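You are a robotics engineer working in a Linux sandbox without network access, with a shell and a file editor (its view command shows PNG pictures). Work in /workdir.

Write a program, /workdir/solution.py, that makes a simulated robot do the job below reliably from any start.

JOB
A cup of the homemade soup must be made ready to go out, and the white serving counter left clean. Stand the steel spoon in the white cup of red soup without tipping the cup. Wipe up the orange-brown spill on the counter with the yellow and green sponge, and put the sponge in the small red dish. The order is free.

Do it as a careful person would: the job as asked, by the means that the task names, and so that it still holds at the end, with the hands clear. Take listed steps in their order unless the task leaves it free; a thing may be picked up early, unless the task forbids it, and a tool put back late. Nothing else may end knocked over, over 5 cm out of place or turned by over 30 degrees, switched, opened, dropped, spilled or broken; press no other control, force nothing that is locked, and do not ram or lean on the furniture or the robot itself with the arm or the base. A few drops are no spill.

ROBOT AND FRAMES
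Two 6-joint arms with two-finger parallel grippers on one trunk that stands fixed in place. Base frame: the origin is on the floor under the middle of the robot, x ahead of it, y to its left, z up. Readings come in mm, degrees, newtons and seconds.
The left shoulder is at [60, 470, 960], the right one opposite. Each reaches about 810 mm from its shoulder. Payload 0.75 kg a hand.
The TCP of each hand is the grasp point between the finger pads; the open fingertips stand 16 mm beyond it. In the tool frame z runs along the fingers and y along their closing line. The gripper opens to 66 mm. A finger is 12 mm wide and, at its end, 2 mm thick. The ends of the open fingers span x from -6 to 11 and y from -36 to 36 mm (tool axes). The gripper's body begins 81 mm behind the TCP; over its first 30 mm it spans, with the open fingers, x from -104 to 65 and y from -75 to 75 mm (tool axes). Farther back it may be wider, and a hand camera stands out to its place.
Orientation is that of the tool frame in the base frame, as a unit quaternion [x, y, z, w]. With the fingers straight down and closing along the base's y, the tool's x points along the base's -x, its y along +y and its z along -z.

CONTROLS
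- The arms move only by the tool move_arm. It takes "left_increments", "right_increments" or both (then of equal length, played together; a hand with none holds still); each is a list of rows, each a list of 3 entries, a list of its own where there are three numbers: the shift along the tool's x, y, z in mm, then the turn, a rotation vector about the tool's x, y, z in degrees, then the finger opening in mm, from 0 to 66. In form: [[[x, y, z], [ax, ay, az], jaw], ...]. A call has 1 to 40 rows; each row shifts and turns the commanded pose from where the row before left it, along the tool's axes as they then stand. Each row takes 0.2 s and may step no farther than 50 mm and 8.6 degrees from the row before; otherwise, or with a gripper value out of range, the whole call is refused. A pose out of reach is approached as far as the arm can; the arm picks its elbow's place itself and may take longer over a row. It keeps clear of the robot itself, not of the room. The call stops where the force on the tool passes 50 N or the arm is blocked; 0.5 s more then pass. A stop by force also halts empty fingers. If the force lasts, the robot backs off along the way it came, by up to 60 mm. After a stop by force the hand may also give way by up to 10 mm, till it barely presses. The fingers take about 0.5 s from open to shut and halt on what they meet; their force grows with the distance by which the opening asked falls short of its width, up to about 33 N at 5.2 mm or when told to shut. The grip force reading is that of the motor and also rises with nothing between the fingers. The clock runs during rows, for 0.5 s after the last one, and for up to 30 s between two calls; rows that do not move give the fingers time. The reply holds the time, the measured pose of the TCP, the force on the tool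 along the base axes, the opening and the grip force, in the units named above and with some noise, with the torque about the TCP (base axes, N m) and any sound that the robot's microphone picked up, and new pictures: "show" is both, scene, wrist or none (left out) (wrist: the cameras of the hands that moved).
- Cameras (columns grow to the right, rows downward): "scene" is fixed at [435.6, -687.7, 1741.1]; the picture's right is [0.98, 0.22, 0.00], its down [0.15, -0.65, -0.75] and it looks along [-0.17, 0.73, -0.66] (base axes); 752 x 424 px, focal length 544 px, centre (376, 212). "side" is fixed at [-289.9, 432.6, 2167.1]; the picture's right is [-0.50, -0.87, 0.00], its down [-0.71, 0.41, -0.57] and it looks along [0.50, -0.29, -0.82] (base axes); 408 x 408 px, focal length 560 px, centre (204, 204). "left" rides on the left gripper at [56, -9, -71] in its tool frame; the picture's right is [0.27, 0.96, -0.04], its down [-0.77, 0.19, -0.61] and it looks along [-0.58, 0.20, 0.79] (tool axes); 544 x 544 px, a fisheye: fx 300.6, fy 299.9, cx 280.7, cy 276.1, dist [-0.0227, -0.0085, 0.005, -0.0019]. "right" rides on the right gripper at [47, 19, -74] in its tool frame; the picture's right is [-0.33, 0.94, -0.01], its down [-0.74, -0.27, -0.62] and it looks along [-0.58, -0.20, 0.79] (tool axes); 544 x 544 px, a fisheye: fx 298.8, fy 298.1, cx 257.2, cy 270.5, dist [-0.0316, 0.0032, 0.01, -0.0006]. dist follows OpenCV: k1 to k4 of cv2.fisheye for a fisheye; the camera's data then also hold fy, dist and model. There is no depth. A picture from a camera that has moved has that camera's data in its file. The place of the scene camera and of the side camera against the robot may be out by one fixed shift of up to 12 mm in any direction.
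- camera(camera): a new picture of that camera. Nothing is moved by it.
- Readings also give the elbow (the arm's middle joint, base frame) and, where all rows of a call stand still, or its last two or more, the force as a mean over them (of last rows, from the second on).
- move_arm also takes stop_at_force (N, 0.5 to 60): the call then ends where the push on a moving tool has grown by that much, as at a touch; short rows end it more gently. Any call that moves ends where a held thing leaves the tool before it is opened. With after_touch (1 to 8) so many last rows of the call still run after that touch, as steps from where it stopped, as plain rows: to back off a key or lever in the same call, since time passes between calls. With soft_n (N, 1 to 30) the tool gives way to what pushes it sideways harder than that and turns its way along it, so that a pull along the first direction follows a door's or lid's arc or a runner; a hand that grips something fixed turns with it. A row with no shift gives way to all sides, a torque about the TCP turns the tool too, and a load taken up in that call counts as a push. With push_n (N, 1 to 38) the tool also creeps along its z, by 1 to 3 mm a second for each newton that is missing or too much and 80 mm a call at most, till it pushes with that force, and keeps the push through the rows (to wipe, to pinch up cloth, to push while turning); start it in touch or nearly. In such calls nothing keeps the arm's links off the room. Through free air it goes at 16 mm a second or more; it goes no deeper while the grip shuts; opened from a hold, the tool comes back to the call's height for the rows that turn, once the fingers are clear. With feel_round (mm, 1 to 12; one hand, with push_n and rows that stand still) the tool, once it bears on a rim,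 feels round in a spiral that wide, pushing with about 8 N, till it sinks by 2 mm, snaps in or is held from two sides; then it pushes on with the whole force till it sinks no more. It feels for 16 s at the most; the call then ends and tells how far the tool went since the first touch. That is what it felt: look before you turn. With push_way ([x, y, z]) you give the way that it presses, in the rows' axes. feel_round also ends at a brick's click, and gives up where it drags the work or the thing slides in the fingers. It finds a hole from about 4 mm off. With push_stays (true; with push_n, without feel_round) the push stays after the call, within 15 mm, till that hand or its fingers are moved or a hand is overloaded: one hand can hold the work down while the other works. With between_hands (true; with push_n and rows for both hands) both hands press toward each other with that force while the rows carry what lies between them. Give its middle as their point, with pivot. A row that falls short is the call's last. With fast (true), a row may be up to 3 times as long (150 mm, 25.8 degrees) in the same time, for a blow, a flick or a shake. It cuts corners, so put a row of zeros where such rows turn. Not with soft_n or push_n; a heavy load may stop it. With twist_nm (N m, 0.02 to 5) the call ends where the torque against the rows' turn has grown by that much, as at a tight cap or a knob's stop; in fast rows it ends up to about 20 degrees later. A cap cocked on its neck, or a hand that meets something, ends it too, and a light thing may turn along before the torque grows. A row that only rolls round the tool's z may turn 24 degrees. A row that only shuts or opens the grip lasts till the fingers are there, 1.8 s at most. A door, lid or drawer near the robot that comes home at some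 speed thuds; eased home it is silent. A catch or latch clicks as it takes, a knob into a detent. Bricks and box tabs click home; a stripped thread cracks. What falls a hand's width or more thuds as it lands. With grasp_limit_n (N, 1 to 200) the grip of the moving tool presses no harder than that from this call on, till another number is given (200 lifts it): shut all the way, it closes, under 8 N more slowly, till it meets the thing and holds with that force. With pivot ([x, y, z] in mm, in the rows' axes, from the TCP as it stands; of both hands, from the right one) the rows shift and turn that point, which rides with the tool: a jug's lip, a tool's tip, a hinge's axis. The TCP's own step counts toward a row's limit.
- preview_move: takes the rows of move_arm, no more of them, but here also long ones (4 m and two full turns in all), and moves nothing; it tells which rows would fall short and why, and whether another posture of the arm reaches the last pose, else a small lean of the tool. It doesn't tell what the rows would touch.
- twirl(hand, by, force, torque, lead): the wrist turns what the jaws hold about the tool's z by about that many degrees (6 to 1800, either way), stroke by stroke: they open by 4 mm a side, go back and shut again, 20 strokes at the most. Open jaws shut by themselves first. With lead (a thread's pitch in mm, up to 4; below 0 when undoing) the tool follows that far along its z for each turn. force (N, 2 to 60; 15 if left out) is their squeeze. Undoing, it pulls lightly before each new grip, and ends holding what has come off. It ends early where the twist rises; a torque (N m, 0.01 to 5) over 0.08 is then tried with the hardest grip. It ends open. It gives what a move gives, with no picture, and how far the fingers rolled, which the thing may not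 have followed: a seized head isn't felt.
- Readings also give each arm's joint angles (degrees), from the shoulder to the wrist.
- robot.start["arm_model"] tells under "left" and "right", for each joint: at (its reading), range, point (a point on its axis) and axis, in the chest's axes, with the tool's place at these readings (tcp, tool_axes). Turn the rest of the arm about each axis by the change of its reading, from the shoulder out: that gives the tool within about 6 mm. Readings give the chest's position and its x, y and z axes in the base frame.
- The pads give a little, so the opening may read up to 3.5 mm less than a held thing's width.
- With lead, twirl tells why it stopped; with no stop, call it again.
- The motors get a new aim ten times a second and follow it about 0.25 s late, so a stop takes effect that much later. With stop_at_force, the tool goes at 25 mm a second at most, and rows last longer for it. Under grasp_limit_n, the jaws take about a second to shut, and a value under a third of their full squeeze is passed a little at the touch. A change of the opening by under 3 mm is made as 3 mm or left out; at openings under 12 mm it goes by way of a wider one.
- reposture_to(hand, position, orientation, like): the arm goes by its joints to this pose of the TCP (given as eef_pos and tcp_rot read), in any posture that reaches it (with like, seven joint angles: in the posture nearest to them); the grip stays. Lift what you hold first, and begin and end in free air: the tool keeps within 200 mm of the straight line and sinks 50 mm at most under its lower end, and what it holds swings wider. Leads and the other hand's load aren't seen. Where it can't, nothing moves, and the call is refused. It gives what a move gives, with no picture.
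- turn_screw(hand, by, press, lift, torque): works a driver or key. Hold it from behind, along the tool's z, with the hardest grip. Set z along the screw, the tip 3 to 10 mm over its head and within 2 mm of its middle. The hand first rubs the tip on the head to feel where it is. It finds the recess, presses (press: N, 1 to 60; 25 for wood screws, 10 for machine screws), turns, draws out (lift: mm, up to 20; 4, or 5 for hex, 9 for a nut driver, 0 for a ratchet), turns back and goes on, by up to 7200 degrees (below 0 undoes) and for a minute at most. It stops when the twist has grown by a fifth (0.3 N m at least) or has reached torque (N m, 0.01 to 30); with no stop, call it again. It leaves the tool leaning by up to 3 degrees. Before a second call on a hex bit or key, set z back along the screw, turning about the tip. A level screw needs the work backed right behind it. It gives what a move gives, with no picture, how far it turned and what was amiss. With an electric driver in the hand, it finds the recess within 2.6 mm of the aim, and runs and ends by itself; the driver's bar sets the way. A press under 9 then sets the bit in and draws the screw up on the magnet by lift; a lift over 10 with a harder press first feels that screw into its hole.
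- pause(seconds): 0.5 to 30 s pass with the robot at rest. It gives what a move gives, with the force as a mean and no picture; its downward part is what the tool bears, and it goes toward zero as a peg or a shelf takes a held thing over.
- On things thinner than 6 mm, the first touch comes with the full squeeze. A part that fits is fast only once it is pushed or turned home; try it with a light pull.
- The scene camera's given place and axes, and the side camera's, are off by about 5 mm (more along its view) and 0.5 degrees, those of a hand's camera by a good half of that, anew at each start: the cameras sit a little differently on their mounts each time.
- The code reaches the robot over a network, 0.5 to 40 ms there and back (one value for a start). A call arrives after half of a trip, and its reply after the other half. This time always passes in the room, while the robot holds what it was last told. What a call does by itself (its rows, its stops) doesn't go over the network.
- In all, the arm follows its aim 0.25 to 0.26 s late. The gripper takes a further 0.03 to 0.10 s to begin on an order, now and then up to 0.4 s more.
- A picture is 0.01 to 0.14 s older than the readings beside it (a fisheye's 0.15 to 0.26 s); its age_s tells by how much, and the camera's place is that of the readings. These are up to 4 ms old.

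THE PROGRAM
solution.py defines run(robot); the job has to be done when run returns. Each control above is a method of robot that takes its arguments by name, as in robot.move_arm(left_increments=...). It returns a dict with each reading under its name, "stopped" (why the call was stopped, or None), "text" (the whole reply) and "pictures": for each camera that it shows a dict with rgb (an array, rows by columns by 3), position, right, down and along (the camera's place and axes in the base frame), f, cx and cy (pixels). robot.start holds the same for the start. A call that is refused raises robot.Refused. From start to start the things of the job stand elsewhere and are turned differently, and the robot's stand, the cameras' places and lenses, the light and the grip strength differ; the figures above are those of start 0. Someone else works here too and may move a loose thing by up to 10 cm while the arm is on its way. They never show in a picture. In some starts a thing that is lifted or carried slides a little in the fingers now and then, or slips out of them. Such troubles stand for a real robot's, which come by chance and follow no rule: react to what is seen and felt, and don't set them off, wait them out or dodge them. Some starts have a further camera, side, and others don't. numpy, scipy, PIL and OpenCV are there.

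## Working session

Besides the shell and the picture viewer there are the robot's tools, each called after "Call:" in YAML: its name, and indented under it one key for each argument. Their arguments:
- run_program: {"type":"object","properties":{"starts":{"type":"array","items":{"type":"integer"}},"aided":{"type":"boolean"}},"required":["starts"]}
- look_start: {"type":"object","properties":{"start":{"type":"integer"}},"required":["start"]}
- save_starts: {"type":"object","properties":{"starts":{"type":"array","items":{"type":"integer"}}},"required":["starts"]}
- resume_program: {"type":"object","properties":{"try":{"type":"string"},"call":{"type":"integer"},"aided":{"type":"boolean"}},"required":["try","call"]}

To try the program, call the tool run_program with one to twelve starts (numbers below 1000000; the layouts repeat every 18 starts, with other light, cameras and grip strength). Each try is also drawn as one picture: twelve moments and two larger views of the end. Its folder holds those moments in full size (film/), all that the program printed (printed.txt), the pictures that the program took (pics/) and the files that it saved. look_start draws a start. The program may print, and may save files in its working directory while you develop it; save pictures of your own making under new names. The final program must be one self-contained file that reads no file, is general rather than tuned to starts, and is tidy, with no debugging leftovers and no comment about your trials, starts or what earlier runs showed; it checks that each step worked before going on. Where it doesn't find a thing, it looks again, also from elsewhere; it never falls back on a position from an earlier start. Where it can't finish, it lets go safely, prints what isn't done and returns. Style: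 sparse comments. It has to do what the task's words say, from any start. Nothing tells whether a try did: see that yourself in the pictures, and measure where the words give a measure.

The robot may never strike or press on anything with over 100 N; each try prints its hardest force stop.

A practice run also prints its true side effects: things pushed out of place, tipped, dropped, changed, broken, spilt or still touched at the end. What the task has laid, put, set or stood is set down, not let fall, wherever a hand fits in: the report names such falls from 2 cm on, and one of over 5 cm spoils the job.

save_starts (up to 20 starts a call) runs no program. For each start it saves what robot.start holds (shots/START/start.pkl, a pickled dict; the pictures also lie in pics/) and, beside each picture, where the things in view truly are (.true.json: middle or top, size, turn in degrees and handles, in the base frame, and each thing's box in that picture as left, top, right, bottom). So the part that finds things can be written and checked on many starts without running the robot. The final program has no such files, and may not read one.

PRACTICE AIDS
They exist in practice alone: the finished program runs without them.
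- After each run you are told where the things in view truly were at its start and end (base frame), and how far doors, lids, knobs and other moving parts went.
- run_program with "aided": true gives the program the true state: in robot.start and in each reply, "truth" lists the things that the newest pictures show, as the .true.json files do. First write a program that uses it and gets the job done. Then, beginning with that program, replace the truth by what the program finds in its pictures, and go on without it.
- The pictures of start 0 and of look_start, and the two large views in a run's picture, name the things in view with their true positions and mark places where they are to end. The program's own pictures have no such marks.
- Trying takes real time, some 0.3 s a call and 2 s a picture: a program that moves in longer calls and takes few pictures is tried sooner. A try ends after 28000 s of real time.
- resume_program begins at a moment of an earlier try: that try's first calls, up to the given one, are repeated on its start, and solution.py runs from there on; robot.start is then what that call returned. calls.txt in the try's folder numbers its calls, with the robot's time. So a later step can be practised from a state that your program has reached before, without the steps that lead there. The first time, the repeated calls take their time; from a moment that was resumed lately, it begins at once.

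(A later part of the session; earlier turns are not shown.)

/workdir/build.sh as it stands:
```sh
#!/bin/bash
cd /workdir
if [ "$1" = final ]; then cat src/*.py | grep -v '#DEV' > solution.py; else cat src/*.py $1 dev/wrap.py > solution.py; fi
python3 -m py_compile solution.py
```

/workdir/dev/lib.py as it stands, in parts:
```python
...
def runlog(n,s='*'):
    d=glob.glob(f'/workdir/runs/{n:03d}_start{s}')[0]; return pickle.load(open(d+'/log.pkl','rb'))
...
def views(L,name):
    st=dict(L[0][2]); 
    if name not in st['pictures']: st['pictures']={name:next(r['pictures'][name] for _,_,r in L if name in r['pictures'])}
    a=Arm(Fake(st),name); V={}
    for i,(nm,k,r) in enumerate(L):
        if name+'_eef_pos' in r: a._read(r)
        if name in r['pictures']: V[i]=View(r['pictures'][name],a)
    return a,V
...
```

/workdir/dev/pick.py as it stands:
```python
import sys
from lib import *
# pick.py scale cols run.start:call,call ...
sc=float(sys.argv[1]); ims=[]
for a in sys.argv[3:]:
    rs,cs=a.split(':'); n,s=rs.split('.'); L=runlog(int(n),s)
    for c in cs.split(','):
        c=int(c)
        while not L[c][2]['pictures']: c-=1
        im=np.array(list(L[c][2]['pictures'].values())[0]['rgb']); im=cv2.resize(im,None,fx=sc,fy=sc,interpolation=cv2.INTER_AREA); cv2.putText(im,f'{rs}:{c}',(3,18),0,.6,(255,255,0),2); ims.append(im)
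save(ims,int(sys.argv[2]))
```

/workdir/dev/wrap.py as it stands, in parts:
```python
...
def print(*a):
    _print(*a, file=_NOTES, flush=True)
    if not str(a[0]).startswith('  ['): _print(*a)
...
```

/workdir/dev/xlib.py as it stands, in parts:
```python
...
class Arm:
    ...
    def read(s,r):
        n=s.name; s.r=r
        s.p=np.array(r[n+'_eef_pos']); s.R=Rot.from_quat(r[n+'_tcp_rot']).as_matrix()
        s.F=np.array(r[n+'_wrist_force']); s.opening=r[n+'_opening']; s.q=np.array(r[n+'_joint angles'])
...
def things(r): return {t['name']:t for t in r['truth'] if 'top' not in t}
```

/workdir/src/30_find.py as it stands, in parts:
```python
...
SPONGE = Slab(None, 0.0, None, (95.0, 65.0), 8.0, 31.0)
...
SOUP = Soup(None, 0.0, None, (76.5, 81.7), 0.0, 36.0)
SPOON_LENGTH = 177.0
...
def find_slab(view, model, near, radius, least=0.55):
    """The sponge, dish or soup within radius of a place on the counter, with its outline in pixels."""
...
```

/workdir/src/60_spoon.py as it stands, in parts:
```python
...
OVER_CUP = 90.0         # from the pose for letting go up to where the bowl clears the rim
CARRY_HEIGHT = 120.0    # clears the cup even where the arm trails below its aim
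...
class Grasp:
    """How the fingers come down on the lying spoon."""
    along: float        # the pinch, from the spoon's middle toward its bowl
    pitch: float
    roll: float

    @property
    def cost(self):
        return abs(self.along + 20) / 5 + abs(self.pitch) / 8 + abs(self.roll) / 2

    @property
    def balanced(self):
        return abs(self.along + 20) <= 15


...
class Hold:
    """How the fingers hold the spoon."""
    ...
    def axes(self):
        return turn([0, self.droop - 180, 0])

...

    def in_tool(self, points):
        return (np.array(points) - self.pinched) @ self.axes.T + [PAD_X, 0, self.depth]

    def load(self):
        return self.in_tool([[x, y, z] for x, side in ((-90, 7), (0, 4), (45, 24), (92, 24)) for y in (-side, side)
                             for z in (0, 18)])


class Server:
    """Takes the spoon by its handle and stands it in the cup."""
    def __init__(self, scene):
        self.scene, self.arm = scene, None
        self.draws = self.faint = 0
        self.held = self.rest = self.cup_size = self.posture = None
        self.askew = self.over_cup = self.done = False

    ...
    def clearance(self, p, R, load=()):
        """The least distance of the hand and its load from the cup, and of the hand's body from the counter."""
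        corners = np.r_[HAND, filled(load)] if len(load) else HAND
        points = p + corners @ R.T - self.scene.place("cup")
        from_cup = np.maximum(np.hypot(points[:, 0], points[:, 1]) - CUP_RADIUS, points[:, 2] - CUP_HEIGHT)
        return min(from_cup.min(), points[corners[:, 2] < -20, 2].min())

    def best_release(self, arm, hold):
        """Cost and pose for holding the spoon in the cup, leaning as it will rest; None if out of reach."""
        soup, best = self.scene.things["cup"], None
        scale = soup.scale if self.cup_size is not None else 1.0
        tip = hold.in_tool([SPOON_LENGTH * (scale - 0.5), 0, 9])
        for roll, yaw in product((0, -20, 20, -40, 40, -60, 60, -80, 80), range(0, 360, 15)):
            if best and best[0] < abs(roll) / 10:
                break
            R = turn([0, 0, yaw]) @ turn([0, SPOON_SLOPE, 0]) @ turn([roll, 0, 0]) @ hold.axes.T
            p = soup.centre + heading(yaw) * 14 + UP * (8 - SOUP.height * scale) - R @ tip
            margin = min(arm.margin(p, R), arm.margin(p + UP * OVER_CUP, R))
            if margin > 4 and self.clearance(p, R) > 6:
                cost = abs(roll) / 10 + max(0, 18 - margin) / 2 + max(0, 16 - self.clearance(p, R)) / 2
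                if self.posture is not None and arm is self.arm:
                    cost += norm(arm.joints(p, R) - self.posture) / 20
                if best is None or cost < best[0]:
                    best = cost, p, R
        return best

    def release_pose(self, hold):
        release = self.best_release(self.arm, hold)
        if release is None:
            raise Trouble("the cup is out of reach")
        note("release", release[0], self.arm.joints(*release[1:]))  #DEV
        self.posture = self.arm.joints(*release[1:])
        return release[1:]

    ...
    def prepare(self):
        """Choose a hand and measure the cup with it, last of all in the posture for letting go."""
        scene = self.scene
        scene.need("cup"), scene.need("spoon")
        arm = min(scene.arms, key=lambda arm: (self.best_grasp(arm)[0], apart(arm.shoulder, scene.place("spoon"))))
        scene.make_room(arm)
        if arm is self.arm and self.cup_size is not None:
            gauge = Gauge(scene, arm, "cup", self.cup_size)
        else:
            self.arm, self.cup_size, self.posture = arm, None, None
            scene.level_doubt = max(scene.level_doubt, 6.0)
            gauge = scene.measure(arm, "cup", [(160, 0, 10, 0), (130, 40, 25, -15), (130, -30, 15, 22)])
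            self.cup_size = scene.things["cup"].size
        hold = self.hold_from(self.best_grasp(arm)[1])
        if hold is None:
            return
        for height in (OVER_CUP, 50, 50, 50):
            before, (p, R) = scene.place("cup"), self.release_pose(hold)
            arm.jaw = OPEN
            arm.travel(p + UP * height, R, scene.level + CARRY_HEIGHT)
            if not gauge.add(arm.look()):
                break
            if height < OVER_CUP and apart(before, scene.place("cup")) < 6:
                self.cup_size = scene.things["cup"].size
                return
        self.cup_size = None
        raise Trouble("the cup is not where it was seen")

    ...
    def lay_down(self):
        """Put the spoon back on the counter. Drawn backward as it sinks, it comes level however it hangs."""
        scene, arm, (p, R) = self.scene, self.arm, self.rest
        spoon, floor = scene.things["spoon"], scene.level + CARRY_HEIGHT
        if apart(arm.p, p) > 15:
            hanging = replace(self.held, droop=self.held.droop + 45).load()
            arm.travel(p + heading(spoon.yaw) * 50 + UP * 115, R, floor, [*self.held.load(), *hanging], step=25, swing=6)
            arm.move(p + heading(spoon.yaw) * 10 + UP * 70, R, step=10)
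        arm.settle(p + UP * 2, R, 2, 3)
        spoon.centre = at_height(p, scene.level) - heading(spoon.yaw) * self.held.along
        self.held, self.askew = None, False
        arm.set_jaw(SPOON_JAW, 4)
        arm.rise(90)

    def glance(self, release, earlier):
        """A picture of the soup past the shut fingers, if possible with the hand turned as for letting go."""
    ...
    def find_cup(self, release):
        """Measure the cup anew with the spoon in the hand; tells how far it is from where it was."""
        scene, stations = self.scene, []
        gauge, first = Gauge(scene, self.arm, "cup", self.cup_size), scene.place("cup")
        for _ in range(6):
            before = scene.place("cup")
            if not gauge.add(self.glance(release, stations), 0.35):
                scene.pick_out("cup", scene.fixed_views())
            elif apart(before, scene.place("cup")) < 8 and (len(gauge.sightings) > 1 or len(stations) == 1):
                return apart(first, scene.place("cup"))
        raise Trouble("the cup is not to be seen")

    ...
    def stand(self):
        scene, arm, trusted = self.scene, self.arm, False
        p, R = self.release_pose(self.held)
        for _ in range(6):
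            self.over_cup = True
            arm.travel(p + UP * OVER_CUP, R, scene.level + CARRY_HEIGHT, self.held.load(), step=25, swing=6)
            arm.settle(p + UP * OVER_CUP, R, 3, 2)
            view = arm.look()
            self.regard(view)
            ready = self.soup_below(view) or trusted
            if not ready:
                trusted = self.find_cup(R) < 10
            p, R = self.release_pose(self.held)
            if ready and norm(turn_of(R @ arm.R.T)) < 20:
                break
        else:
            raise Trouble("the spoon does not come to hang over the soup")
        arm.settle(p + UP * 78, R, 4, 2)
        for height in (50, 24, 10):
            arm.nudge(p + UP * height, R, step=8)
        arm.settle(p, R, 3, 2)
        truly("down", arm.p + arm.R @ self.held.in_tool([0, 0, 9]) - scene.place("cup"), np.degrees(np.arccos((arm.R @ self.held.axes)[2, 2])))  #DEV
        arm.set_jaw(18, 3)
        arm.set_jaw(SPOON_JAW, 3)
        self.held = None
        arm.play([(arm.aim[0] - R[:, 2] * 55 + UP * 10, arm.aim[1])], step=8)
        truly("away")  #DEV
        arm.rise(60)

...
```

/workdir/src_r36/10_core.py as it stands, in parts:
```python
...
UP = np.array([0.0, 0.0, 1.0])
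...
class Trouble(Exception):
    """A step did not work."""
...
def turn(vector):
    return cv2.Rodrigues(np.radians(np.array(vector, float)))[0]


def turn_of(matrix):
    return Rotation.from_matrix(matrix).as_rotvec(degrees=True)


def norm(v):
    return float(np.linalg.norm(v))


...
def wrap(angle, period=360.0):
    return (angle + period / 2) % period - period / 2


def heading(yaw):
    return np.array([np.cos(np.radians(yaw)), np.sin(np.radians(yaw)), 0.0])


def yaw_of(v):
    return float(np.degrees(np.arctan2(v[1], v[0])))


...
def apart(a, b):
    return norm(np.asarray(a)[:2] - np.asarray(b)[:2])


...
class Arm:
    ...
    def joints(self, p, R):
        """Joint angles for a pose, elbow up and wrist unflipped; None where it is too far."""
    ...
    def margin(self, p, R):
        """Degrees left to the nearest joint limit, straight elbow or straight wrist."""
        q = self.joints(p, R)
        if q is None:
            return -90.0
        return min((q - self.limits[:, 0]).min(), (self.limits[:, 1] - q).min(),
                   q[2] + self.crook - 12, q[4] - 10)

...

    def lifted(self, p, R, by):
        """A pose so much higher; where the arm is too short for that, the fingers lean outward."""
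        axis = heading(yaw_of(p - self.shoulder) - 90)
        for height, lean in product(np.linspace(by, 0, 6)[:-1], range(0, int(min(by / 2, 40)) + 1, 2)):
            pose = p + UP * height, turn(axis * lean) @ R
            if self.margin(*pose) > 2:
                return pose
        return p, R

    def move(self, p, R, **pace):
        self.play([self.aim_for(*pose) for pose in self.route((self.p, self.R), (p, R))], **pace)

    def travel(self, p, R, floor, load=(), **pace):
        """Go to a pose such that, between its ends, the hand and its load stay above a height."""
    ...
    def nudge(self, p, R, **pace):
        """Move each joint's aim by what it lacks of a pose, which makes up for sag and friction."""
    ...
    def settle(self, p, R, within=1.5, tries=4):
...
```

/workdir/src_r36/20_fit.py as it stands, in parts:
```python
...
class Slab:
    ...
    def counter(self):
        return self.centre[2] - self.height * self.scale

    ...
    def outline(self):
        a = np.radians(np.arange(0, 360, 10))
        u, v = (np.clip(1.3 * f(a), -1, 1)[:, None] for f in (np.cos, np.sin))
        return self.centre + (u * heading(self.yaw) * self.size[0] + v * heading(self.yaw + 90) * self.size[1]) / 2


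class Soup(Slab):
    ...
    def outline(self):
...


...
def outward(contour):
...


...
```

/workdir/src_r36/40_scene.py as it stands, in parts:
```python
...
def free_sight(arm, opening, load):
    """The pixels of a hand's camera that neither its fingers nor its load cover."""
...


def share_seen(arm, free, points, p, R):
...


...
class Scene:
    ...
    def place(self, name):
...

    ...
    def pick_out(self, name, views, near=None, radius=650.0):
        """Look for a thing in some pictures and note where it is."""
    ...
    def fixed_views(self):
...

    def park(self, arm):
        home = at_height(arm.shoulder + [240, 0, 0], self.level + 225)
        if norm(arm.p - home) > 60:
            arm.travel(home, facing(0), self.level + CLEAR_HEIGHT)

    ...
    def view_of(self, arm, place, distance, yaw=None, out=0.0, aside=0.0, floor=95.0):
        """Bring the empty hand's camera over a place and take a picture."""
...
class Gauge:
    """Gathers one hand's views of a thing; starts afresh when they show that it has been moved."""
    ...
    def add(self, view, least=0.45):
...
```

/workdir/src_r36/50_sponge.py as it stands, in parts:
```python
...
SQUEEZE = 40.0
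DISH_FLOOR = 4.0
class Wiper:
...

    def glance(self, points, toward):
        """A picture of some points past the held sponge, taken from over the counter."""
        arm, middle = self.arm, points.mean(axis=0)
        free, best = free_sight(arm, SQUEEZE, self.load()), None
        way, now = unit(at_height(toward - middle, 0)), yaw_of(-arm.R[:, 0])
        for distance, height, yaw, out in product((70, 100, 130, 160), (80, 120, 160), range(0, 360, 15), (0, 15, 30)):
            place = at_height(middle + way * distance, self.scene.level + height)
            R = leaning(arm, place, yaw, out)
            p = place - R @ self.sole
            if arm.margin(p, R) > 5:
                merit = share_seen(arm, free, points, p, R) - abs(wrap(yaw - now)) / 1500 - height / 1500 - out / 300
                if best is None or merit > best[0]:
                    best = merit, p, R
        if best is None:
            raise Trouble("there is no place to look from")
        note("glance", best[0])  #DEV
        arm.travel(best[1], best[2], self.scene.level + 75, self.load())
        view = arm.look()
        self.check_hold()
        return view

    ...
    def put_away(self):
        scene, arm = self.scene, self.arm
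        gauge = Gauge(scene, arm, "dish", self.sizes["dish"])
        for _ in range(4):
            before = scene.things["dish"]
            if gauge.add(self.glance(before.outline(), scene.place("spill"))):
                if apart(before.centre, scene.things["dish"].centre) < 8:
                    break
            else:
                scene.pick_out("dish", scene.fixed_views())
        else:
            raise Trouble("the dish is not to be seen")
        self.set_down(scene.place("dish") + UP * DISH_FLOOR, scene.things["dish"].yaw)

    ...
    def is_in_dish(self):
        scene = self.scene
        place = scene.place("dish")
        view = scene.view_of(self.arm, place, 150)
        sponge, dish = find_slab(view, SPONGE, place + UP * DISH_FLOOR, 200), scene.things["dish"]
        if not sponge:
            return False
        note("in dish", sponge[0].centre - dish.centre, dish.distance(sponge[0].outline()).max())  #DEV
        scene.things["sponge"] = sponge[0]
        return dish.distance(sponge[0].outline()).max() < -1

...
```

```bash
cd /workdir/dev && cat t34.py; cat > t39.py <<'E'
from lib import *
from types import SimpleNamespace as NS
L=runlog(37,45)
for name in ('left','right'):
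  a,V=views(L,name)
  sc=NS(things={'cup':replace(SOUP,centre=np.array([604.5,-41.7,1011.7]),size=np.array([75.8,81.]))},place=lambda n:np.array([604.5,-41.7,976.]))
  sv=Server(sc); soup=sc.things['cup']
  for droop in (-20,-10,0,10,18,30):
    hold=Hold(-18,droop); tip=hold.in_tool([SPOON_LENGTH*.5,0,9]); out=[]
    for slope in (51,60):
      o=[]
      for roll,yaw in product((0,-20,20,-40,40,-60,60,-80,80),range(0,360,15)):
        R = turn([0, 0, yaw]) @ turn([0, slope, 0]) @ turn([roll, 0, 0]) @ hold.axes.T
        p = soup.centre + heading(yaw) * 14 + UP * (8 - SOUP.height) - R @ tip
        o.append((min(a.margin(p,R),a.margin(p+UP*90,R)),a.margin(p,R),roll,yaw,sv.clearance(p,R),*(a.joints(p+UP*90,R) if a.joints(p+UP*90,R) is not None else np.zeros(6))))
      print(name,droop,slope,np.array(max(o)))
print(a.limits.T,a.crook)
E
python3 t39.py
```

```text
from t33 import *
import time
def one(s):
    out=[]; sc,t=mk(s); sc.things['spoon']=Spoon(np.array(t['centre']),t['yaw'],1)
    import itertools
    for sc in itertools.chain([sc],cases(s,25)):
        v=Server(sc); t=time.time(); r=min((v.best_grasp(a) for a in sc.arms),key=lambda b:b[0]); out.append((*r,time.time()-t))
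    return out
R=Pool(2).map(one,range(18))
for s,r in enumerate(R): print(s,'%.1fs'%max(b[2] for b in r),[b[1] and (b[1].along,b[1].pitch,b[1].roll) for i,b in enumerate(r) if not i or not b[1] or b[1].cost>7])
left -20 51 [  16.6   20.3  -80.    45.   -32.1  -40.6   46.    44.8 -113.2   26.6  -29.8]
left -20 60 [  17.1   20.   -80.    45.   -34.   -39.9   46.3   44.7 -120.2   27.1  -31.9]
left -10 51 [ 18.4  23.1  80.  240.  -15.3 -47.9  44.9  41.7  87.3  31.9  55.8]
left -10 60 [ 15.4  22.1  80.  240.  -16.1 -49.   46.4  38.6  89.   32.6  64. ]
left 0 51 [ 16.2  18.3 -80.   30.   -1.2 -39.4  43.1  39.4 -64.8  31.5 -76.9]
left 0 60 [ 13.1  16.1  80.  240.    0.6 -47.4  44.3  36.3  62.2  29.7  89.2]
left 10 51 [  10.9   10.9  -80.    30.    13.8  -41.8   43.1   34.2  -36.6   33.1 -103.5]
left 10 60 [  2.1  11.4  80.  240.   13.8 -45.5  46.9  25.3  32.3  36.6 118. ]
left 18 51 [  -1.8   11.5  -80.    30.    14.5  -43.8   47.6   21.4  -16.9   42.8 -121.9]
left 18 60 [-90.   18.4 -80.   30.   12.9   0.    0.    0.    0.    0.    0. ]
left 30 51 [-90.   19.1  80.  255.   13.4   0.    0.    0.    0.    0.    0. ]
left 30 60 [-90.    3.9 -80.   30.   11.9   0.    0.    0.    0.    0.    0. ]
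right -20 51 [  29.3   31.   -80.   120.   -32.1   43.4   33.1   68.  -120.2   39.3  -20.4]
right -20 60 [  30.2   30.5  -80.   120.   -34.    44.2   33.5   67.5 -124.8   40.2  -25.3]
right -10 51 [ 32.7  32.7  80.  330.  -15.3  29.9  32.8  63.2  98.3  44.7  41.6]
right -10 60 [ 31.5  31.5  80.  330.  -16.1  28.8  34.2  60.4  99.8  45.6  50.3]
right 0 51 [ 28.5  31.4  80.  345.   -1.2  26.8  36.3  51.7  81.1  56.5  58. ]
right 0 60 [ 30.5  31.  -80.  105.    0.6  46.6  31.5  59.1 -83.   40.5 -65.4]
right 10 51 [ 29.8  36.2  80.  345.   13.8  28.7  32.4  53.1  67.8  50.8  68.3]
right 10 60 [ 22.5  22.5 -80.  105.   13.8  44.6  29.9  55.8 -61.   37.6 -85.8]
right 18 51 [ 28.8  30.2  80.  345.   14.5  30.7  30.6  52.1  54.5  48.1  79.4]
right 18 60 [  18.9   18.9  -80.   105.    12.9   42.8   30.3   50.6  -41.7   39.8 -103.7]
right 30 51 [ 23.7  25.   80.  345.   13.4  34.4  30.4  46.9  32.3  49.5  98.5]
right 30 60 [ 13.3  22.1  80.  330.   11.9  37.2  34.7  36.5  16.3  51.4 127.1]
[[-175. -104.    2. -175. -105. -175.]
 [ 175.   70.  178.  175.  126.  175.]] -11.227366036140396
```

```bash
cd /workdir && python3 - <<'E'
def edit(p,*pairs):
    s=open(p).read()
    for a,b in pairs:
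        assert s.count(a)==1,(p,a,s.count(a))
        s=s.replace(a,b)
    open(p,'w').write(s)
edit('src/10_core.py',('''    def lifted(self, p, R, by):
        """A pose so much higher; where the arm is too short for that, the fingers lean outward."""
''','''    def lifted(self, p, R, by, pivot=(0, 0, 0)):
        """A pose so much higher; where the arm is too short, the fingers lean outward about a point of the tool."""
'''),('''            pose = p + UP * height, turn(axis * lean) @ R
''','''            leaned = turn(axis * lean) @ R
            pose = p + UP * height + (R - leaned) @ pivot, leaned
'''))
edit('src/40_scene.py',('''    def park(self, arm):
''','''    def follow(self, name):
        """Whether the fixed cameras show a thing still where it was measured; if elsewhere, that is noted."""
        known = self.things[name]
        stays = self.pick_out(name, self.fixed_views()) and apart(known.centre, self.things[name].centre) < 35
        if stays:
            self.things[name] = known
        return stays

    def park(self, arm):
'''))
edit('src/50_sponge.py',('''    def load(self):
        return [self.sole + [x, y, z] @ self.slant for x in (-52, 52) for y in (-37, 37) for z in (0, -35)]
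''','''    def load(self, spare=4.5):
        corner = np.array([*self.sizes["sponge"] / 2, SPONGE.height]) + spare
        return [self.sole + corner * signs @ self.slant for signs in product((-1, 1), (-1, 1), (-1, 0))]
'''),('''    def glance(self, points, toward):
        """A picture of some points past the held sponge, taken from over the counter."""
''','''    def glance(self, points, toward, tried=()):
        """A picture of some points past the held sponge, from over the counter and not at a yaw already tried."""
'''),('free_sight(arm, SQUEEZE, self.load()), None','free_sight(arm, SQUEEZE, self.load(0)), None'),
('''                merit = share_seen(arm, free, points, p, R) - abs(wrap(yaw - now)) / 1500 - height / 1500 - out / 300
''','''                merit = (share_seen(arm, free, points, p, R) - abs(wrap(yaw - now)) / 1500 - height / 1500 - out / 300
                         - 0.4 * sum(abs(wrap(yaw - other)) < 35 for other in tried))
'''),('''        gauge = Gauge(scene, arm, "dish", self.sizes["dish"])
        for _ in range(4):
            before = scene.things["dish"]
            if gauge.add(self.glance(before.outline(), scene.place("spill"))):
                if apart(before.centre, scene.things["dish"].centre) < 8:
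                    break
            else:
                scene.pick_out("dish", scene.fixed_views())
''','''        gauge, tried = Gauge(scene, arm, "dish", self.sizes["dish"]), []
        for _ in range(5):
            before = scene.things["dish"]
            if gauge.add(self.glance(before.outline(), scene.place("spill"), tried)):
                if apart(before.centre, scene.things["dish"].centre) < 8:
                    break
            else:
                tried.append(yaw_of(-arm.R[:, 0]))
                if scene.follow("dish") and len(tried) > 2:
                    break
'''),('''        view = scene.view_of(self.arm, place, 150)
        sponge, dish = find_slab(view, SPONGE, place + UP * DISH_FLOOR, 200), scene.things["dish"]
''','''        view = scene.view_of(self.arm, place, 150)
        Gauge(scene, self.arm, "dish", self.sizes["dish"]).add(view)
        sponge, dish = find_slab(view, SPONGE, scene.place("dish") + UP * DISH_FLOOR, 200), scene.things["dish"]
'''),('''        place = scene.place("dish")
        view = scene.view_of(self.arm, place, 150)
''','''        view = scene.view_of(self.arm, scene.place("dish"), 150)
'''))
edit('src/60_spoon.py',('''    def in_tool(self, points):
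''','''    @property
    def bowl(self):
        return self.in_tool([65, 0, 9])

    def in_tool(self, points):
'''),('''            margin = min(arm.margin(p, R), arm.margin(p + UP * OVER_CUP, R))
            if margin > 4 and self.clearance(p, R) > 6:
                cost = abs(roll) / 10 + max(0, 18 - margin) / 2 + max(0, 16 - self.clearance(p, R)) / 2
                if self.posture is not None and arm is self.arm:
                    cost += norm(arm.joints(p, R) - self.posture) / 20
                if best is None or cost < best[0]:
                    best = cost, p, R
''','''            if arm.margin(p, R) < 4 or self.clearance(p, R) < 6:
                continue
            above, leaned = arm.lifted(p, R, OVER_CUP, hold.bowl)
            margin, lean = min(arm.margin(p, R), arm.margin(above, leaned)), norm(turn_of(leaned @ R.T))
            cost = abs(roll) / 10 + (lean + max(0, 18 - margin) + max(0, 16 - self.clearance(p, R))) / 2
            if self.posture is not None and arm is self.arm:
                cost += norm(arm.joints(p, R) - self.posture) / 20
            if lean < 17 and norm(above - p) > OVER_CUP - 12 and (best is None or cost < best[0]):
                best = cost, p, R
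'''),('''            arm.travel(p + UP * height, R, scene.level + CARRY_HEIGHT)
''','''            arm.travel(*arm.lifted(p, R, height, hold.bowl), scene.level + CARRY_HEIGHT)
'''),('''                scene.pick_out("cup", scene.fixed_views())
''','''                scene.follow("cup")
'''),('''        if release is None:
            raise Trouble("the cup is out of reach")
''','''        if release is None:
            self.unfit = bool(self.held)
            raise Trouble("the cup is out of reach")
'''),('''        spoon, floor = scene.things["spoon"], scene.level + CARRY_HEIGHT
        if apart(arm.p, p) > 15:
            hanging = replace(self.held, droop=self.held.droop + 45).load()
            arm.travel(p + heading(spoon.yaw) * 50 + UP * 115, R, floor, [*self.held.load(), *hanging], step=25, swing=6)
            arm.move(p + heading(spoon.yaw) * 10 + UP * 70, R, step=10)
''','''        spoon = scene.things["spoon"]
        if apart(arm.p, p) > 15:
            load = [*self.held.load(), *replace(self.held, droop=self.held.droop + 45).load()]
            ahead = next((way for way in np.outer((50, 25), heading(spoon.yaw)) if arm.margin(p + way, R) > 4), 0.0)
            arm.travel(*arm.lifted(p + ahead, R, 115), scene.level + CARRY_HEIGHT, load, step=25, swing=6)
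            arm.move(*arm.lifted(p + ahead / 5, R, 70), step=10)
'''),('''        p, R = self.release_pose(self.held)
        for _ in range(6):
            self.over_cup = True
            arm.travel(p + UP * OVER_CUP, R, scene.level + CARRY_HEIGHT, self.held.load(), step=25, swing=6)
            arm.settle(p + UP * OVER_CUP, R, 3, 2)
''','''        p, R = self.release_pose(self.held)

        def over(height):
            return arm.lifted(p, R, height, self.held.bowl)

        for _ in range(6):
            self.over_cup = True
            arm.travel(*over(OVER_CUP), scene.level + CARRY_HEIGHT, self.held.load(), step=25, swing=6)
            arm.settle(*over(OVER_CUP), 3, 2)
'''),('norm(turn_of(R @ arm.R.T)) < 20','norm(turn_of(over(OVER_CUP)[1] @ arm.R.T)) < 20'),
('''        arm.settle(p + UP * 78, R, 4, 2)
        for height in (50, 24, 10):
            arm.nudge(p + UP * height, R, step=8)
''','''        arm.settle(*over(78), 4, 2)
        for height in (50, 24, 10):
            arm.nudge(*over(height), step=8)
'''))
s=open('src/60_spoon.py').read().replace('self.askew','self.unfit'); open('src/60_spoon.py','w').write(s)
E
cat dev/spoononly.py dev/nearcup.py; sed -n 1,30p dev/t33.py
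```

```text
Wiper.work = lambda self: None

def _survey(self):
    self.survey()
Wiper.work = _survey
_work = Server.work
def _near(self):
    if hasattr(self, 'moved'): return _work(self)
    global GRASPS
    keep = GRASPS; GRASPS = [g for g in keep if g.along == -70 and g.pitch >= 20]
    clear = Server.draw_clear
    def toward(self):
        self.moved = True
        scene, arm, (p, R) = self.scene, self.arm, self.rest
        load = self.held.load(); way = unit(scene.place('cup') - scene.place('spoon') - heading(scene.things['spoon'].yaw) * 25); shift = np.zeros(3)
        while self.clearance(p + shift + way * 4, R, load) > 12 and arm.margin(p + shift + way * 4, R) > 5: shift = shift + way * 4
        for k in np.linspace(0, 1, 6): arm.nudge(p + shift * k + UP * 5, R, step=8)
        arm.settle(p + shift + UP * 2, R, 2, 2); arm.set_jaw(SPOON_JAW, 4); self.held = None
        scene.things['spoon'].centre = scene.things['spoon'].centre + shift
        truly('placed', shift)
    Server.draw_clear = toward
    try: _work(self)
    finally: GRASPS = keep; Server.draw_clear = clear
Server.work = _near
from lib import *
from multiprocessing import Pool
import collections
cv2.setNumThreads(1)
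CUPS={15:(517,13),17:(529,-84)}
def mk(s):
    d=load(s); T={**truth(s+18),**truth(s)}
    for n in ('left','right'):
        if n not in d['pictures']: d['pictures'][n]=load(0)['pictures'][n]
    sc=Scene.__new__(Scene); sc.arms=[Arm(Fake(d),n) for n in ('left','right')]; sc.level=T['soup spoon']['foot_top_z'][0]
    cup=T['soup cup']['centre'] if 'soup cup' in T else CUPS[s]
    sc.things={'cup':replace(SOUP,centre=at_height(cup,sc.level+36),size=np.array(SOUP.usual))}
    sc.spots=[at_height(p,sc.level) for p in (cup,T['soup spoon']['centre'],T['sponge']['centre'])]
    return sc,T['soup spoon']
def cases(s,n):
    sc,t=mk(s); rng=np.random.default_rng(s)
    while n:
        d=heading(rng.uniform(0,360))*rng.uniform(50,100); c=np.array(t['centre'])+d; yaw=t['yaw']+rng.uniform(-8,8)
        if d@heading(45 if s==4 else 0)<-10: continue
        if min(apart(c+heading(yaw)*u,sc.place('cup'))-w for u,w in ((-85,6),(-50,5),(-20,4),(10,4),(65,23)))<46+10: continue
        sc.things['spoon']=Spoon(c,yaw,1); n-=1; yield sc
def one(s):
    out=[]
    for sc in cases(s,25):
        v=Server(sc); best=(99,None)
        for arm in sc.arms:
            for along,roll,pitch in product((-20,-35,-5,-50,10,25,-70),(0,-8,8,-16,16,-24,24,-32,32),(0,-10,10,-20,20,-30,30,-40,40)):
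                cost=abs(along+20)/5+abs(pitch)/8+abs(roll)/2
                if cost>=best[0] or spoon_height(along)-12.5*abs(np.sin(np.radians(roll)))<2: continue
                p,R=v.grasp_pose((along,pitch,roll))
```

```bash
cd /workdir && ./build.sh && cd dev && time python3 t34.py 2>&1 | cut -c1-200
```

```text
0 0.3s [(-20, 0, 0)]
1 0.2s [(-20, 0, 0), (10, -10, 0), (10, -20, 0), (-35, 0, 16), (25, -20, 0), (-70, 10, 0), (10, -30, 0), (-70, 20, 0), (-70, 20, 0)]
2 0.2s [(-20, 0, 0), (10, -30, 0), (-20, -10, 16), (-50, 30, 0), (-20, -10, 16), (-50, 40, 0), (-20, -10, 16), (-35, 10, 8), (-50, 40, 0), (-50, 40, 0), (-50, 30, 0), (-35, 20, 8)]
3 0.3s [(-20, 0, 0), (25, -30, 0), (-70, 40, 0), (-50, 40, 0), (-35, 40, 0), (-70, 30, 0), (-50, 40, 0), (-35, 40, 0), (-70, 20, 0), (-35, 40, 0)]
4 0.1s [(-20, 0, 0), (-35, 40, 8), (-35, 40, 0), (25, -40, 0), (-70, 20, 0)]
5 0.5s [(-20, 0, 8)]
6 0.4s [(-20, -10, 0), (-20, -10, -24), (25, -30, 0), (-20, 0, -16), (-70, 30, 0), (-20, 10, -16), (10, -30, 0), (-20, -10, -16)]
7 0.3s [(-20, -10, 0), (-20, -10, 16), (25, -20, 0), (25, -30, 0), (10, -30, 0), (10, -30, 0), (-20, -10, 24), (25, -20, 0), (-20, -10, 24), (-20, 0, 16)]
8 0.2s [(-20, -10, 0)]
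9 0.4s [(-20, 0, 0)]
10 0.3s [(-20, 0, 0)]
11 0.2s [(-20, 0, 0), (-20, -10, -16), (-20, 0, -24), (-20, -10, -16), (-70, 30, 0), (25, -30, 0), (-70, 30, 0), (-20, 0, -16), (-50, 40, 0), (-35, 40, 0), (25, -30, 0), (-20, 0, -16)]
12 0.2s [(-20, 0, 0), (-20, -10, 16), (-20, 0, 16), (-20, -10, 24), (-20, -20, 16), (-35, 20, 8), (-20, -10, 24), (-20, -10, 16), None]
13 0.3s [(-20, -10, 0), (-20, 0, 16), (-20, -10, 24), (-20, -10, 16), (-20, -10, 16), (-20, -10, 16), (-20, -10, 24), (10, -20, 0)]
14 0.1s [(-20, 0, 0)]
15 0.3s [(-20, 0, 0), (25, -20, 0), (-70, 30, 0), (-20, 0, 24), (10, -20, 0), (-20, 0, 16), (-70, 30, 0), (-20, 0, 16), (25, -20, 0), (-70, 20, 0)]
16 0.2s [(-20, 0, 0)]
17 0.2s [(-20, 0, 0), (-20, 0, -16), (10, -30, 0), (-20, 0, -24), (-20, -10, -16), (-20, 0, -16), (-20, -10, -16), (25, -30, 0), (-20, 0, -24)]
real	0m46.727s
user	1m20.170s
sys	0m0.252s
```

Call:
run_program:
  starts: [37,45,46,47,48,49,50,51,52,53,54,55]
  aided: true

```text
start 37: the program ran to its end; ended at 227 s after 169 calls; force stops 0; side effects: none; picture: runs/038_start37/film.png
truly, at the start (base frame, mm): soup spoon middle [305.0, -89.0, 988.0], turned -89.0 degrees; soup cup top [438.0, -44.0, 985.0], turned -125.0 degrees; sponge middle [320.0, 225.0, 996.0]; sponge dish top [328.0, 361.0, 983.0], turned 94.0 degrees; red sponge dish middle [328.0, 361.0, 986.0], turned 94.0 degrees; soup cup middle [438.0, -44.0, 1014.0], turned -125.0 degrees
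truly, at the end (base frame, mm): soup spoon middle [482.0, -41.0, 1046.0], turned -176.0 degrees; soup cup top [438.0, -44.0, 985.0], turned -125.0 degrees; sponge middle [325.0, 357.0, 1000.0]; sponge dish top [328.0, 361.0, 983.0], turned 94.0 degrees; red sponge dish middle [328.0, 361.0, 986.0], turned 94.0 degrees; mug middle [423.0, 744.0, 1038.0], turned -29.0 degrees; cup rack middle [456.0, 826.0, 1044.0], turned -89.0 degrees
The job is done.

start 45: the program ran to its end; ended at 882 s after 636 calls; force stops 0; side effects: none; picture: runs/038_start45/film.png
truly, at the start (base frame, mm): soup spoon middle [374.0, -103.0, 978.0], turned -80.0 degrees; sponge middle [367.0, 204.0, 985.0]; sponge dish top [443.0, 344.0, 973.0], turned 171.0 degrees; red sponge dish middle [443.0, 344.0, 976.0], turned 171.0 degrees
truly, at the end (base frame, mm): soup spoon middle [637.0, -2.0, 1036.0], turned -126.0 degrees; sponge middle [439.0, 349.0, 990.0]; sponge dish top [444.0, 344.0, 973.0], turned 171.0 degrees; red sponge dish middle [444.0, 344.0, 976.0], turned 171.0 degrees; mug middle [431.0, 733.0, 1028.0], turned -24.0 degrees; cup rack middle [458.0, 817.0, 1034.0], turned -84.0 degrees; mug middle [511.0, 804.0, 1028.0], turned -84.0 degrees
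Trouble: the spoon has slipped out
Trouble: the spoon has slipped out
Trouble: the spoon sits askew in the fingers
Trouble: the spoon has slipped out
Trouble: the spoon sits askew in the fingers
Trouble: the spoon is out of this hand's reach
Trouble: the spoon has slipped out
Trouble: the spoon has slipped out
Trouble: the spoon has slipped out
The job is done.

start 46: the program ran to its end; ended at 223 s after 168 calls; force stops 0; side effects: none; picture: runs/038_start46/film.png
truly, at the start (base frame, mm): soup spoon middle [329.0, -134.0, 938.0], turned 95.0 degrees; soup cup top [496.0, 32.0, 935.0], turned -73.0 degrees; sponge middle [350.0, 233.0, 945.0]; sponge dish top [409.0, 362.0, 933.0], turned 153.0 degrees; red sponge dish middle [409.0, 362.0, 936.0], turned 153.0 degrees; soup cup middle [496.0, 32.0, 962.0], turned -73.0 degrees
truly, at the end (base frame, mm): soup spoon middle [481.0, 70.0, 993.0], turned -66.0 degrees; soup cup top [496.0, 32.0, 935.0], turned -73.0 degrees; sponge middle [402.0, 363.0, 949.0]; sponge dish top [408.0, 362.0, 933.0], turned 154.0 degrees; red sponge dish middle [408.0, 362.0, 936.0], turned 154.0 degrees; mug middle [482.0, 704.0, 985.0], turned -32.0 degrees; cup rack middle [517.0, 779.0, 990.0], turned -92.0 degrees; mug middle [565.0, 760.0, 985.0], turned -92.0 degrees; mug middle [487.0, 858.0, 985.0], turned 28.0 degrees
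The job is done.

start 47: the program ran to its end; ended at 218 s after 180 calls; force stops 0; side effects: none; picture: runs/038_start47/film.png
truly, at the start (base frame, mm): soup spoon middle [354.0, -124.0, 956.0], turned 92.0 degrees; sponge middle [341.0, 242.0, 963.0]; sponge dish top [459.0, 378.0, 951.0], turned 31.0 degrees; red sponge dish middle [459.0, 378.0, 954.0], turned 31.0 degrees; soup cup middle [507.0, -123.0, 981.0], turned 17.0 degrees
truly, at the end (base frame, mm): soup spoon middle [549.0, -111.0, 1012.0], turned -163.0 degrees; soup cup top [509.0, -122.0, 953.0], turned 17.0 degrees; sponge middle [454.0, 379.0, 967.0]; sponge dish top [459.0, 378.0, 951.0], turned 31.0 degrees; red sponge dish middle [459.0, 378.0, 954.0], turned 31.0 degrees; mug middle [427.0, 756.0, 1004.0], turned -27.0 degrees; cup rack middle [457.0, 836.0, 1010.0], turned -87.0 degrees; mug middle [508.0, 820.0, 1004.0], turned -87.0 degrees; soup cup middle [509.0, -122.0, 981.0], turned 17.0 degrees
The job is done.

start 48: the program ran to its end; ended at 207 s after 171 calls; force stops 0; side effects: none; picture: runs/038_start48/film.png
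truly, at the start (base frame, mm): soup spoon middle [455.0, -117.0, 984.0], turned -77.0 degrees; soup cup top [569.0, -188.0, 980.0], turned -128.0 degrees; sponge middle [425.0, 260.0, 991.0]; sponge dish top [551.0, 281.0, 978.0], turned 101.0 degrees; red sponge dish middle [551.0, 281.0, 981.0], turned 101.0 degrees; soup cup middle [569.0, -188.0, 1009.0], turned -128.0 degrees
truly, at the end (base frame, mm): soup spoon middle [583.0, -147.0, 1041.0], turned -111.0 degrees; soup cup top [569.0, -188.0, 980.0], turned -128.0 degrees; sponge middle [543.0, 280.0, 995.0]; sponge dish top [551.0, 281.0, 978.0], turned 101.0 degrees; red sponge dish middle [551.0, 281.0, 981.0], turned 101.0 degrees; mug middle [561.0, 757.0, 1033.0], turned 14.0 degrees; soup cup middle [569.0, -188.0, 1009.0], turned -128.0 degrees
The job is done.

start 49: the program ran to its end; ended at 261 s after 184 calls; force stops 0; side effects: none; picture: runs/038_start49/film.png
truly, at the start (base frame, mm): soup spoon middle [392.0, -75.0, 972.0], turned -95.0 degrees; sponge middle [393.0, 236.0, 979.0]; sponge dish top [436.0, 431.0, 967.0], turned 177.0 degrees; red sponge dish middle [436.0, 431.0, 970.0], turned 177.0 degrees; soup cup middle [562.0, -87.0, 997.0], turned -85.0 degrees
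truly, at the end (base frame, mm): soup spoon middle [597.0, -112.0, 1029.0], turned 145.0 degrees; sponge middle [433.0, 427.0, 983.0]; sponge dish top [438.0, 431.0, 967.0], turned 177.0 degrees; red sponge dish middle [438.0, 431.0, 970.0], turned 177.0 degrees; mug middle [447.0, 762.0, 1021.0], turned -40.0 degrees
The job is done.

start 50: the program ran to its end; ended at 949 s after 650 calls; force stops 0; side effects: spoon on the floor; spoon was dropped, not set down; picture: runs/038_start50/film.png
truly, at the start (base frame, mm): soup spoon middle [388.0, -157.0, 952.0], turned 114.0 degrees; soup cup top [577.0, -154.0, 949.0], turned 145.0 degrees; sponge middle [373.0, 177.0, 959.0]; sponge dish top [496.0, 254.0, 947.0], turned -60.0 degrees; red sponge dish middle [496.0, 254.0, 950.0], turned -60.0 degrees; soup cup middle [577.0, -154.0, 977.0], turned 145.0 degrees
truly, at the end (base frame, mm): soup spoon middle [513.0, -533.0, 3.0], turned 14.0 degrees; sponge middle [492.0, 252.0, 963.0]; sponge dish top [497.0, 254.0, 947.0], turned -60.0 degrees; mug middle [500.0, 679.0, 1000.0], turned -31.0 degrees; red sponge dish middle [497.0, 254.0, 950.0], turned -60.0 degrees; cup rack middle [535.0, 757.0, 1006.0], turned -91.0 degrees; mug middle [585.0, 738.0, 1000.0], turned -91.0 degrees; mug middle [502.0, 837.0, 1000.0], turned 29.0 degrees
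Trouble: the spoon has slipped out
Trouble: the spoon has slipped out
Trouble: the spoon sits askew in the fingers
Trouble: the spoon is not where it was seen
Trouble: the spoon is nowhere to be seen
Trouble: the spoon is nowhere to be seen
Trouble: the spoon is nowhere to be seen
Trouble: the spoon is nowhere to be seen
Trouble: the spoon is nowhere to be seen
Trouble: the spoon is nowhere to be seen
Not done: the spoon does not stand in the cup

start 51: the program ran to its end; ended at 285 s after 228 calls; force stops 0; side effects: none; picture: runs/038_start51/film.png
truly, at the start (base frame, mm): soup spoon middle [381.0, 18.0, 932.0], turned -85.0 degrees; soup cup top [517.0, 13.0, 929.0], turned -86.0 degrees; sponge middle [510.0, 331.0, 939.0]; sponge dish top [459.0, 528.0, 927.0], turned -69.0 degrees; red sponge dish middle [459.0, 528.0, 930.0], turned -69.0 degrees; mug middle [462.0, 836.0, 980.0], turned -26.0 degrees; far fridge door middle [11.0, -785.0, 1088.0], turned to 0.0 degrees (shut 0.0, open 110.0)
truly, at the end (base frame, mm): soup spoon middle [493.0, -21.0, 987.0], turned 56.0 degrees; soup cup top [517.0, 13.0, 929.0], turned -86.0 degrees; sponge middle [458.0, 525.0, 943.0]; sponge dish top [459.0, 530.0, 927.0], turned -69.0 degrees; red sponge dish middle [459.0, 530.0, 930.0], turned -69.0 degrees; mug middle [462.0, 836.0, 980.0], turned -26.0 degrees; far fridge door middle [11.0, -785.0, 1088.0], turned to 0.0 degrees (shut 0.0, open 110.0)
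truly, parts that move: far fridge door turns from 0 (shut) to 110 (open) degrees: 0 at the start, 0 to 0 on the way, 0 at the end
Trouble: the cup is out of reach
The job is done.

start 52: the program ran to its end; ended at 236 s after 174 calls; force stops 0; side effects: none; picture: runs/038_start52/film.png
truly, at the start (base frame, mm): soup spoon middle [398.0, -213.0, 975.0], turned 162.0 degrees; soup cup top [577.0, -71.0, 972.0], turned 35.0 degrees; sponge middle [330.0, 189.0, 982.0]; sponge dish top [352.0, 396.0, 970.0], turned -144.0 degrees; red sponge dish middle [352.0, 396.0, 973.0], turned -144.0 degrees; soup cup middle [577.0, -71.0, 1000.0], turned 35.0 degrees
truly, at the end (base frame, mm): soup spoon middle [568.0, -29.0, 1032.0], turned -80.0 degrees; soup cup top [577.0, -71.0, 972.0], turned 34.0 degrees; sponge middle [348.0, 394.0, 986.0]; sponge dish top [352.0, 396.0, 970.0], turned -144.0 degrees; red sponge dish middle [352.0, 396.0, 973.0], turned -144.0 degrees; mug middle [431.0, 732.0, 1024.0], turned -27.0 degrees; cup rack middle [461.0, 815.0, 1030.0], turned -87.0 degrees; mug middle [513.0, 799.0, 1024.0], turned -87.0 degrees
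The job is done.

start 53: the program ran to its end; ended at 232 s after 177 calls; force stops 0; side effects: none; picture: runs/038_start53/film.png
truly, at the start (base frame, mm): soup spoon middle [357.0, -101.0, 943.0], turned 105.0 degrees; soup cup top [529.0, -84.0, 940.0], turned 58.0 degrees; sponge middle [352.0, 250.0, 950.0]; sponge dish top [373.0, 430.0, 938.0], turned 16.0 degrees; red sponge dish middle [373.0, 430.0, 941.0], turned 16.0 degrees; soup cup middle [529.0, -84.0, 967.0], turned 58.0 degrees
truly, at the end (base frame, mm): soup spoon middle [550.0, -49.0, 997.0], turned -121.0 degrees; soup cup top [529.0, -84.0, 940.0], turned 58.0 degrees; sponge middle [374.0, 432.0, 954.0]; sponge dish top [375.0, 434.0, 938.0], turned 16.0 degrees; red sponge dish middle [375.0, 434.0, 941.0], turned 16.0 degrees; mug middle [434.0, 742.0, 990.0], turned -27.0 degrees; cup rack middle [463.0, 820.0, 996.0], turned -87.0 degrees; mug middle [512.0, 806.0, 990.0], turned -87.0 degrees
The job is done.

start 54: the program ran to its end; ended at 693 s after 469 calls; force stops 0; side effects: none; picture: runs/038_start54/film.png
truly, at the start (base frame, mm): soup spoon middle [335.0, -139.0, 959.0], turned 79.0 degrees; sponge middle [348.0, 212.0, 966.0]; sponge dish top [378.0, 403.0, 954.0], turned -54.0 degrees; red sponge dish middle [378.0, 403.0, 957.0], turned -54.0 degrees; soup cup middle [502.0, -61.0, 984.0], turned 32.0 degrees
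truly, at the end (base frame, mm): soup spoon middle [363.0, -231.0, 958.0], turned 79.0 degrees; sponge middle [372.0, 401.0, 970.0]; sponge dish top [377.0, 405.0, 954.0], turned -54.0 degrees; red sponge dish middle [377.0, 405.0, 957.0], turned -54.0 degrees; mug middle [478.0, 711.0, 1008.0], turned -31.0 degrees; cup rack middle [514.0, 789.0, 1013.0], turned -91.0 degrees; mug middle [563.0, 770.0, 1008.0], turned -91.0 degrees
Trouble: the spoon has slipped out
Trouble: the spoon is not where it was seen
Trouble: the spoon is nowhere to be seen
Trouble: the spoon is not where it was seen
Trouble: the spoon is nowhere to be seen
Trouble: the spoon is not where it was seen
Trouble: the spoon is nowhere to be seen
Trouble: the spoon is not where it was seen
Trouble: the spoon is nowhere to be seen
Trouble: the spoon is not where it was seen
Not done: the spoon does not stand in the cup

start 55: the program ran to its end; ended at 441 s after 307 calls; force stops 0; side effects: none; picture: runs/038_start55/film.png
truly, at the start (base frame, mm): soup spoon middle [305.0, -89.0, 988.0], turned -89.0 degrees; soup cup top [438.0, -44.0, 985.0], turned -125.0 degrees; sponge middle [320.0, 225.0, 996.0]; sponge dish top [328.0, 361.0, 983.0], turned 94.0 degrees; red sponge dish middle [328.0, 361.0, 986.0], turned 94.0 degrees; soup cup middle [438.0, -44.0, 1014.0], turned -125.0 degrees
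truly, at the end (base frame, mm): soup spoon middle [468.0, -12.0, 1046.0], turned -135.0 degrees; soup cup top [438.0, -44.0, 985.0], turned -125.0 degrees; sponge middle [323.0, 354.0, 1000.0]; sponge dish top [328.0, 361.0, 983.0], turned 94.0 degrees; red sponge dish middle [328.0, 361.0, 986.0], turned 94.0 degrees; mug middle [423.0, 744.0, 1038.0], turned -29.0 degrees; cup rack middle [456.0, 826.0, 1044.0], turned -89.0 degrees
Trouble: the spoon is not under the hand
Trouble: the spoon is not where it was seen
Trouble: the spoon had to be drawn to a better place first
Trouble: the spoon sits askew in the fingers
The job is done.
```

```bash
cd /workdir && for s in 45 50; do echo == $s; grep -E "style|shut|hold|Trouble|left the tool|heard|draw|below|TRUE down" runs/038_start$s/notes.txt | cut -c1-150 | head -60; done
```

```text
== 45
122 style right 9.30 Grasp(along=-20, pitch=10, roll=0)
147 shut [-1.6 -0.8 -5.1] 7.90 973.6
  [149 row 1 (right hand): the held thing left the tool]
Trouble: the spoon has slipped out
165 style right 9.27 Grasp(along=-20, pitch=10, roll=0)
185 shut [0.1 0.1 -3.1] 7.80 971.1
  [186 row 2 (right hand): the held thing left the tool]
Trouble: the spoon has slipped out
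203 style right 9.26 Grasp(along=-20, pitch=10, roll=0)
228 shut [-0.9 0.0 -2.4] 7.60 969.2
231 hold 1.60 32.6 0.06 -19 10
Trouble: the spoon sits askew in the fingers
250 style right 9.27 Grasp(along=-20, pitch=10, roll=0)
271 shut [-0.7 -1.1 -1.6] 7.60 968.1
274 hold 7.60 33.1 0.73 -20 14
  [276 row 10 (right hand): the held thing left the tool]
Trouble: the spoon has slipped out
322 style left 16.1 Grasp(along=-20, pitch=10, roll=0)
344 shut [1.7 0.4 -7.7] 7.60 972.6
347 hold 7.60 33.0 0.58 -21 10
355 hold 7.60 33.0 0.78 -22 14
355 below 0 0
358 hold 1.90 33.1 0.21 -12 70
Trouble: the spoon sits askew in the fingers
388 style right 21.5 Grasp(along=-20, pitch=-20, roll=8)
Trouble: the spoon is out of this hand's reach
431 style left 18.9 Grasp(along=-35, pitch=10, roll=0)
450 shut [-0.5 0.0 -8.3] 8.80 974.2
453 hold 8.80 32.4 0.60 -39 10
  [455 row 10 (left hand): the held thing left the tool]
Trouble: the spoon has slipped out
486 style left 16.9 Grasp(along=-20, pitch=20, roll=0)
507 shut [1.4 1.2 -5.5] 7.90 968.7
510 hold 7.90 33.1 0.83 -23 20
  [512 row 6 (left hand): the held thing left the tool]
Trouble: the spoon has slipped out
546 style left 16.0 Grasp(along=-20, pitch=10, roll=0)
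565 shut [-0.1 0.9 -4.5] 7.60 965.4
  [566 row 3 (left hand): the held thing left the tool]
Trouble: the spoon has slipped out
582 style left 16.1 Grasp(along=-20, pitch=10, roll=0)
602 shut [-0.6 -0.0 -2.6] 7.80 963.3
605 hold 7.80 33.1 0.65 -20 10
610 hold 7.50 33.1 0.80 -19 16
610 below 0 0
613 hold 7.50 33.0 0.73 -19 14
618 hold 7.50 32.3 0.81 -19 16
618 below 0 0
626 TRUE down [10.0 40.0 81.0] -113.0 81 believed [10.3 40.1 74.8] 83.6
== 50
129 style right 2.68 Grasp(along=-20, pitch=0, roll=0)
151 shut [-0.5 0.4 -5.6] 7.60 946.1
154 hold 7.60 33.4 0.80 -20 4
  [155 row 3 (right hand): the held thing left the tool]
Trouble: the spoon has slipped out
183 style right 2.62 Grasp(along=-20, pitch=0, roll=0)
205 shut [-1.7 -0.3 -4.8] 7.20 942.3
208 hold 7.20 33.0 0.43 -17 -2
  [210 row 1 (right hand): the held thing left the tool]
Trouble: the spoon has slipped out
244 style right 2.09 Grasp(along=-20, pitch=-10, roll=0)
266 shut [0.2 0.5 -4.8] 7.20 938.1
269 hold 7.20 33.1 0.52 -18 -8
275 hold 8.00 33.2 0.02 -17 -6
Trouble: the spoon sits askew in the fingers
  [call 281: heard: thud]
Trouble: the spoon is not where it was seen
Trouble: the spoon is nowhere to be seen
Trouble: the spoon is nowhere to be seen
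Trouble: the spoon is nowhere to be seen
Trouble: the spoon is nowhere to be seen
Trouble: the spoon is nowhere to be seen
Trouble: the spoon is nowhere to be seen
```

```bash
cd /workdir/dev && python3 pick.py 0.66 4 38.45:231,274,347,355,358,453,510,605 38.50:154,208,269,275; for s in 45 50; do python3 - <<E
from lib import *
L=runlog(38,$s)
for i,(n,k,r) in enumerate(L):
    if r.get('stopped') and 'left the tool' in r['stopped'] and i>120:
        h='right' if 'right' in r['stopped'] else 'left'
        print(i,r['stopped'][:90],[(round(L[j][2]['clock'],1),L[j][2][h+'_opening'],round(L[j][2][h+'_eef_pos'][2])) for j in range(i-5,i+2)])
E
done
```

```text
Traceback (most recent call last):
  File "<stdin>", line 6, in <module>
KeyError: 'clock'
Traceback (most recent call last):
  File "<stdin>", line 6, in <module>
KeyError: 'clock'
```

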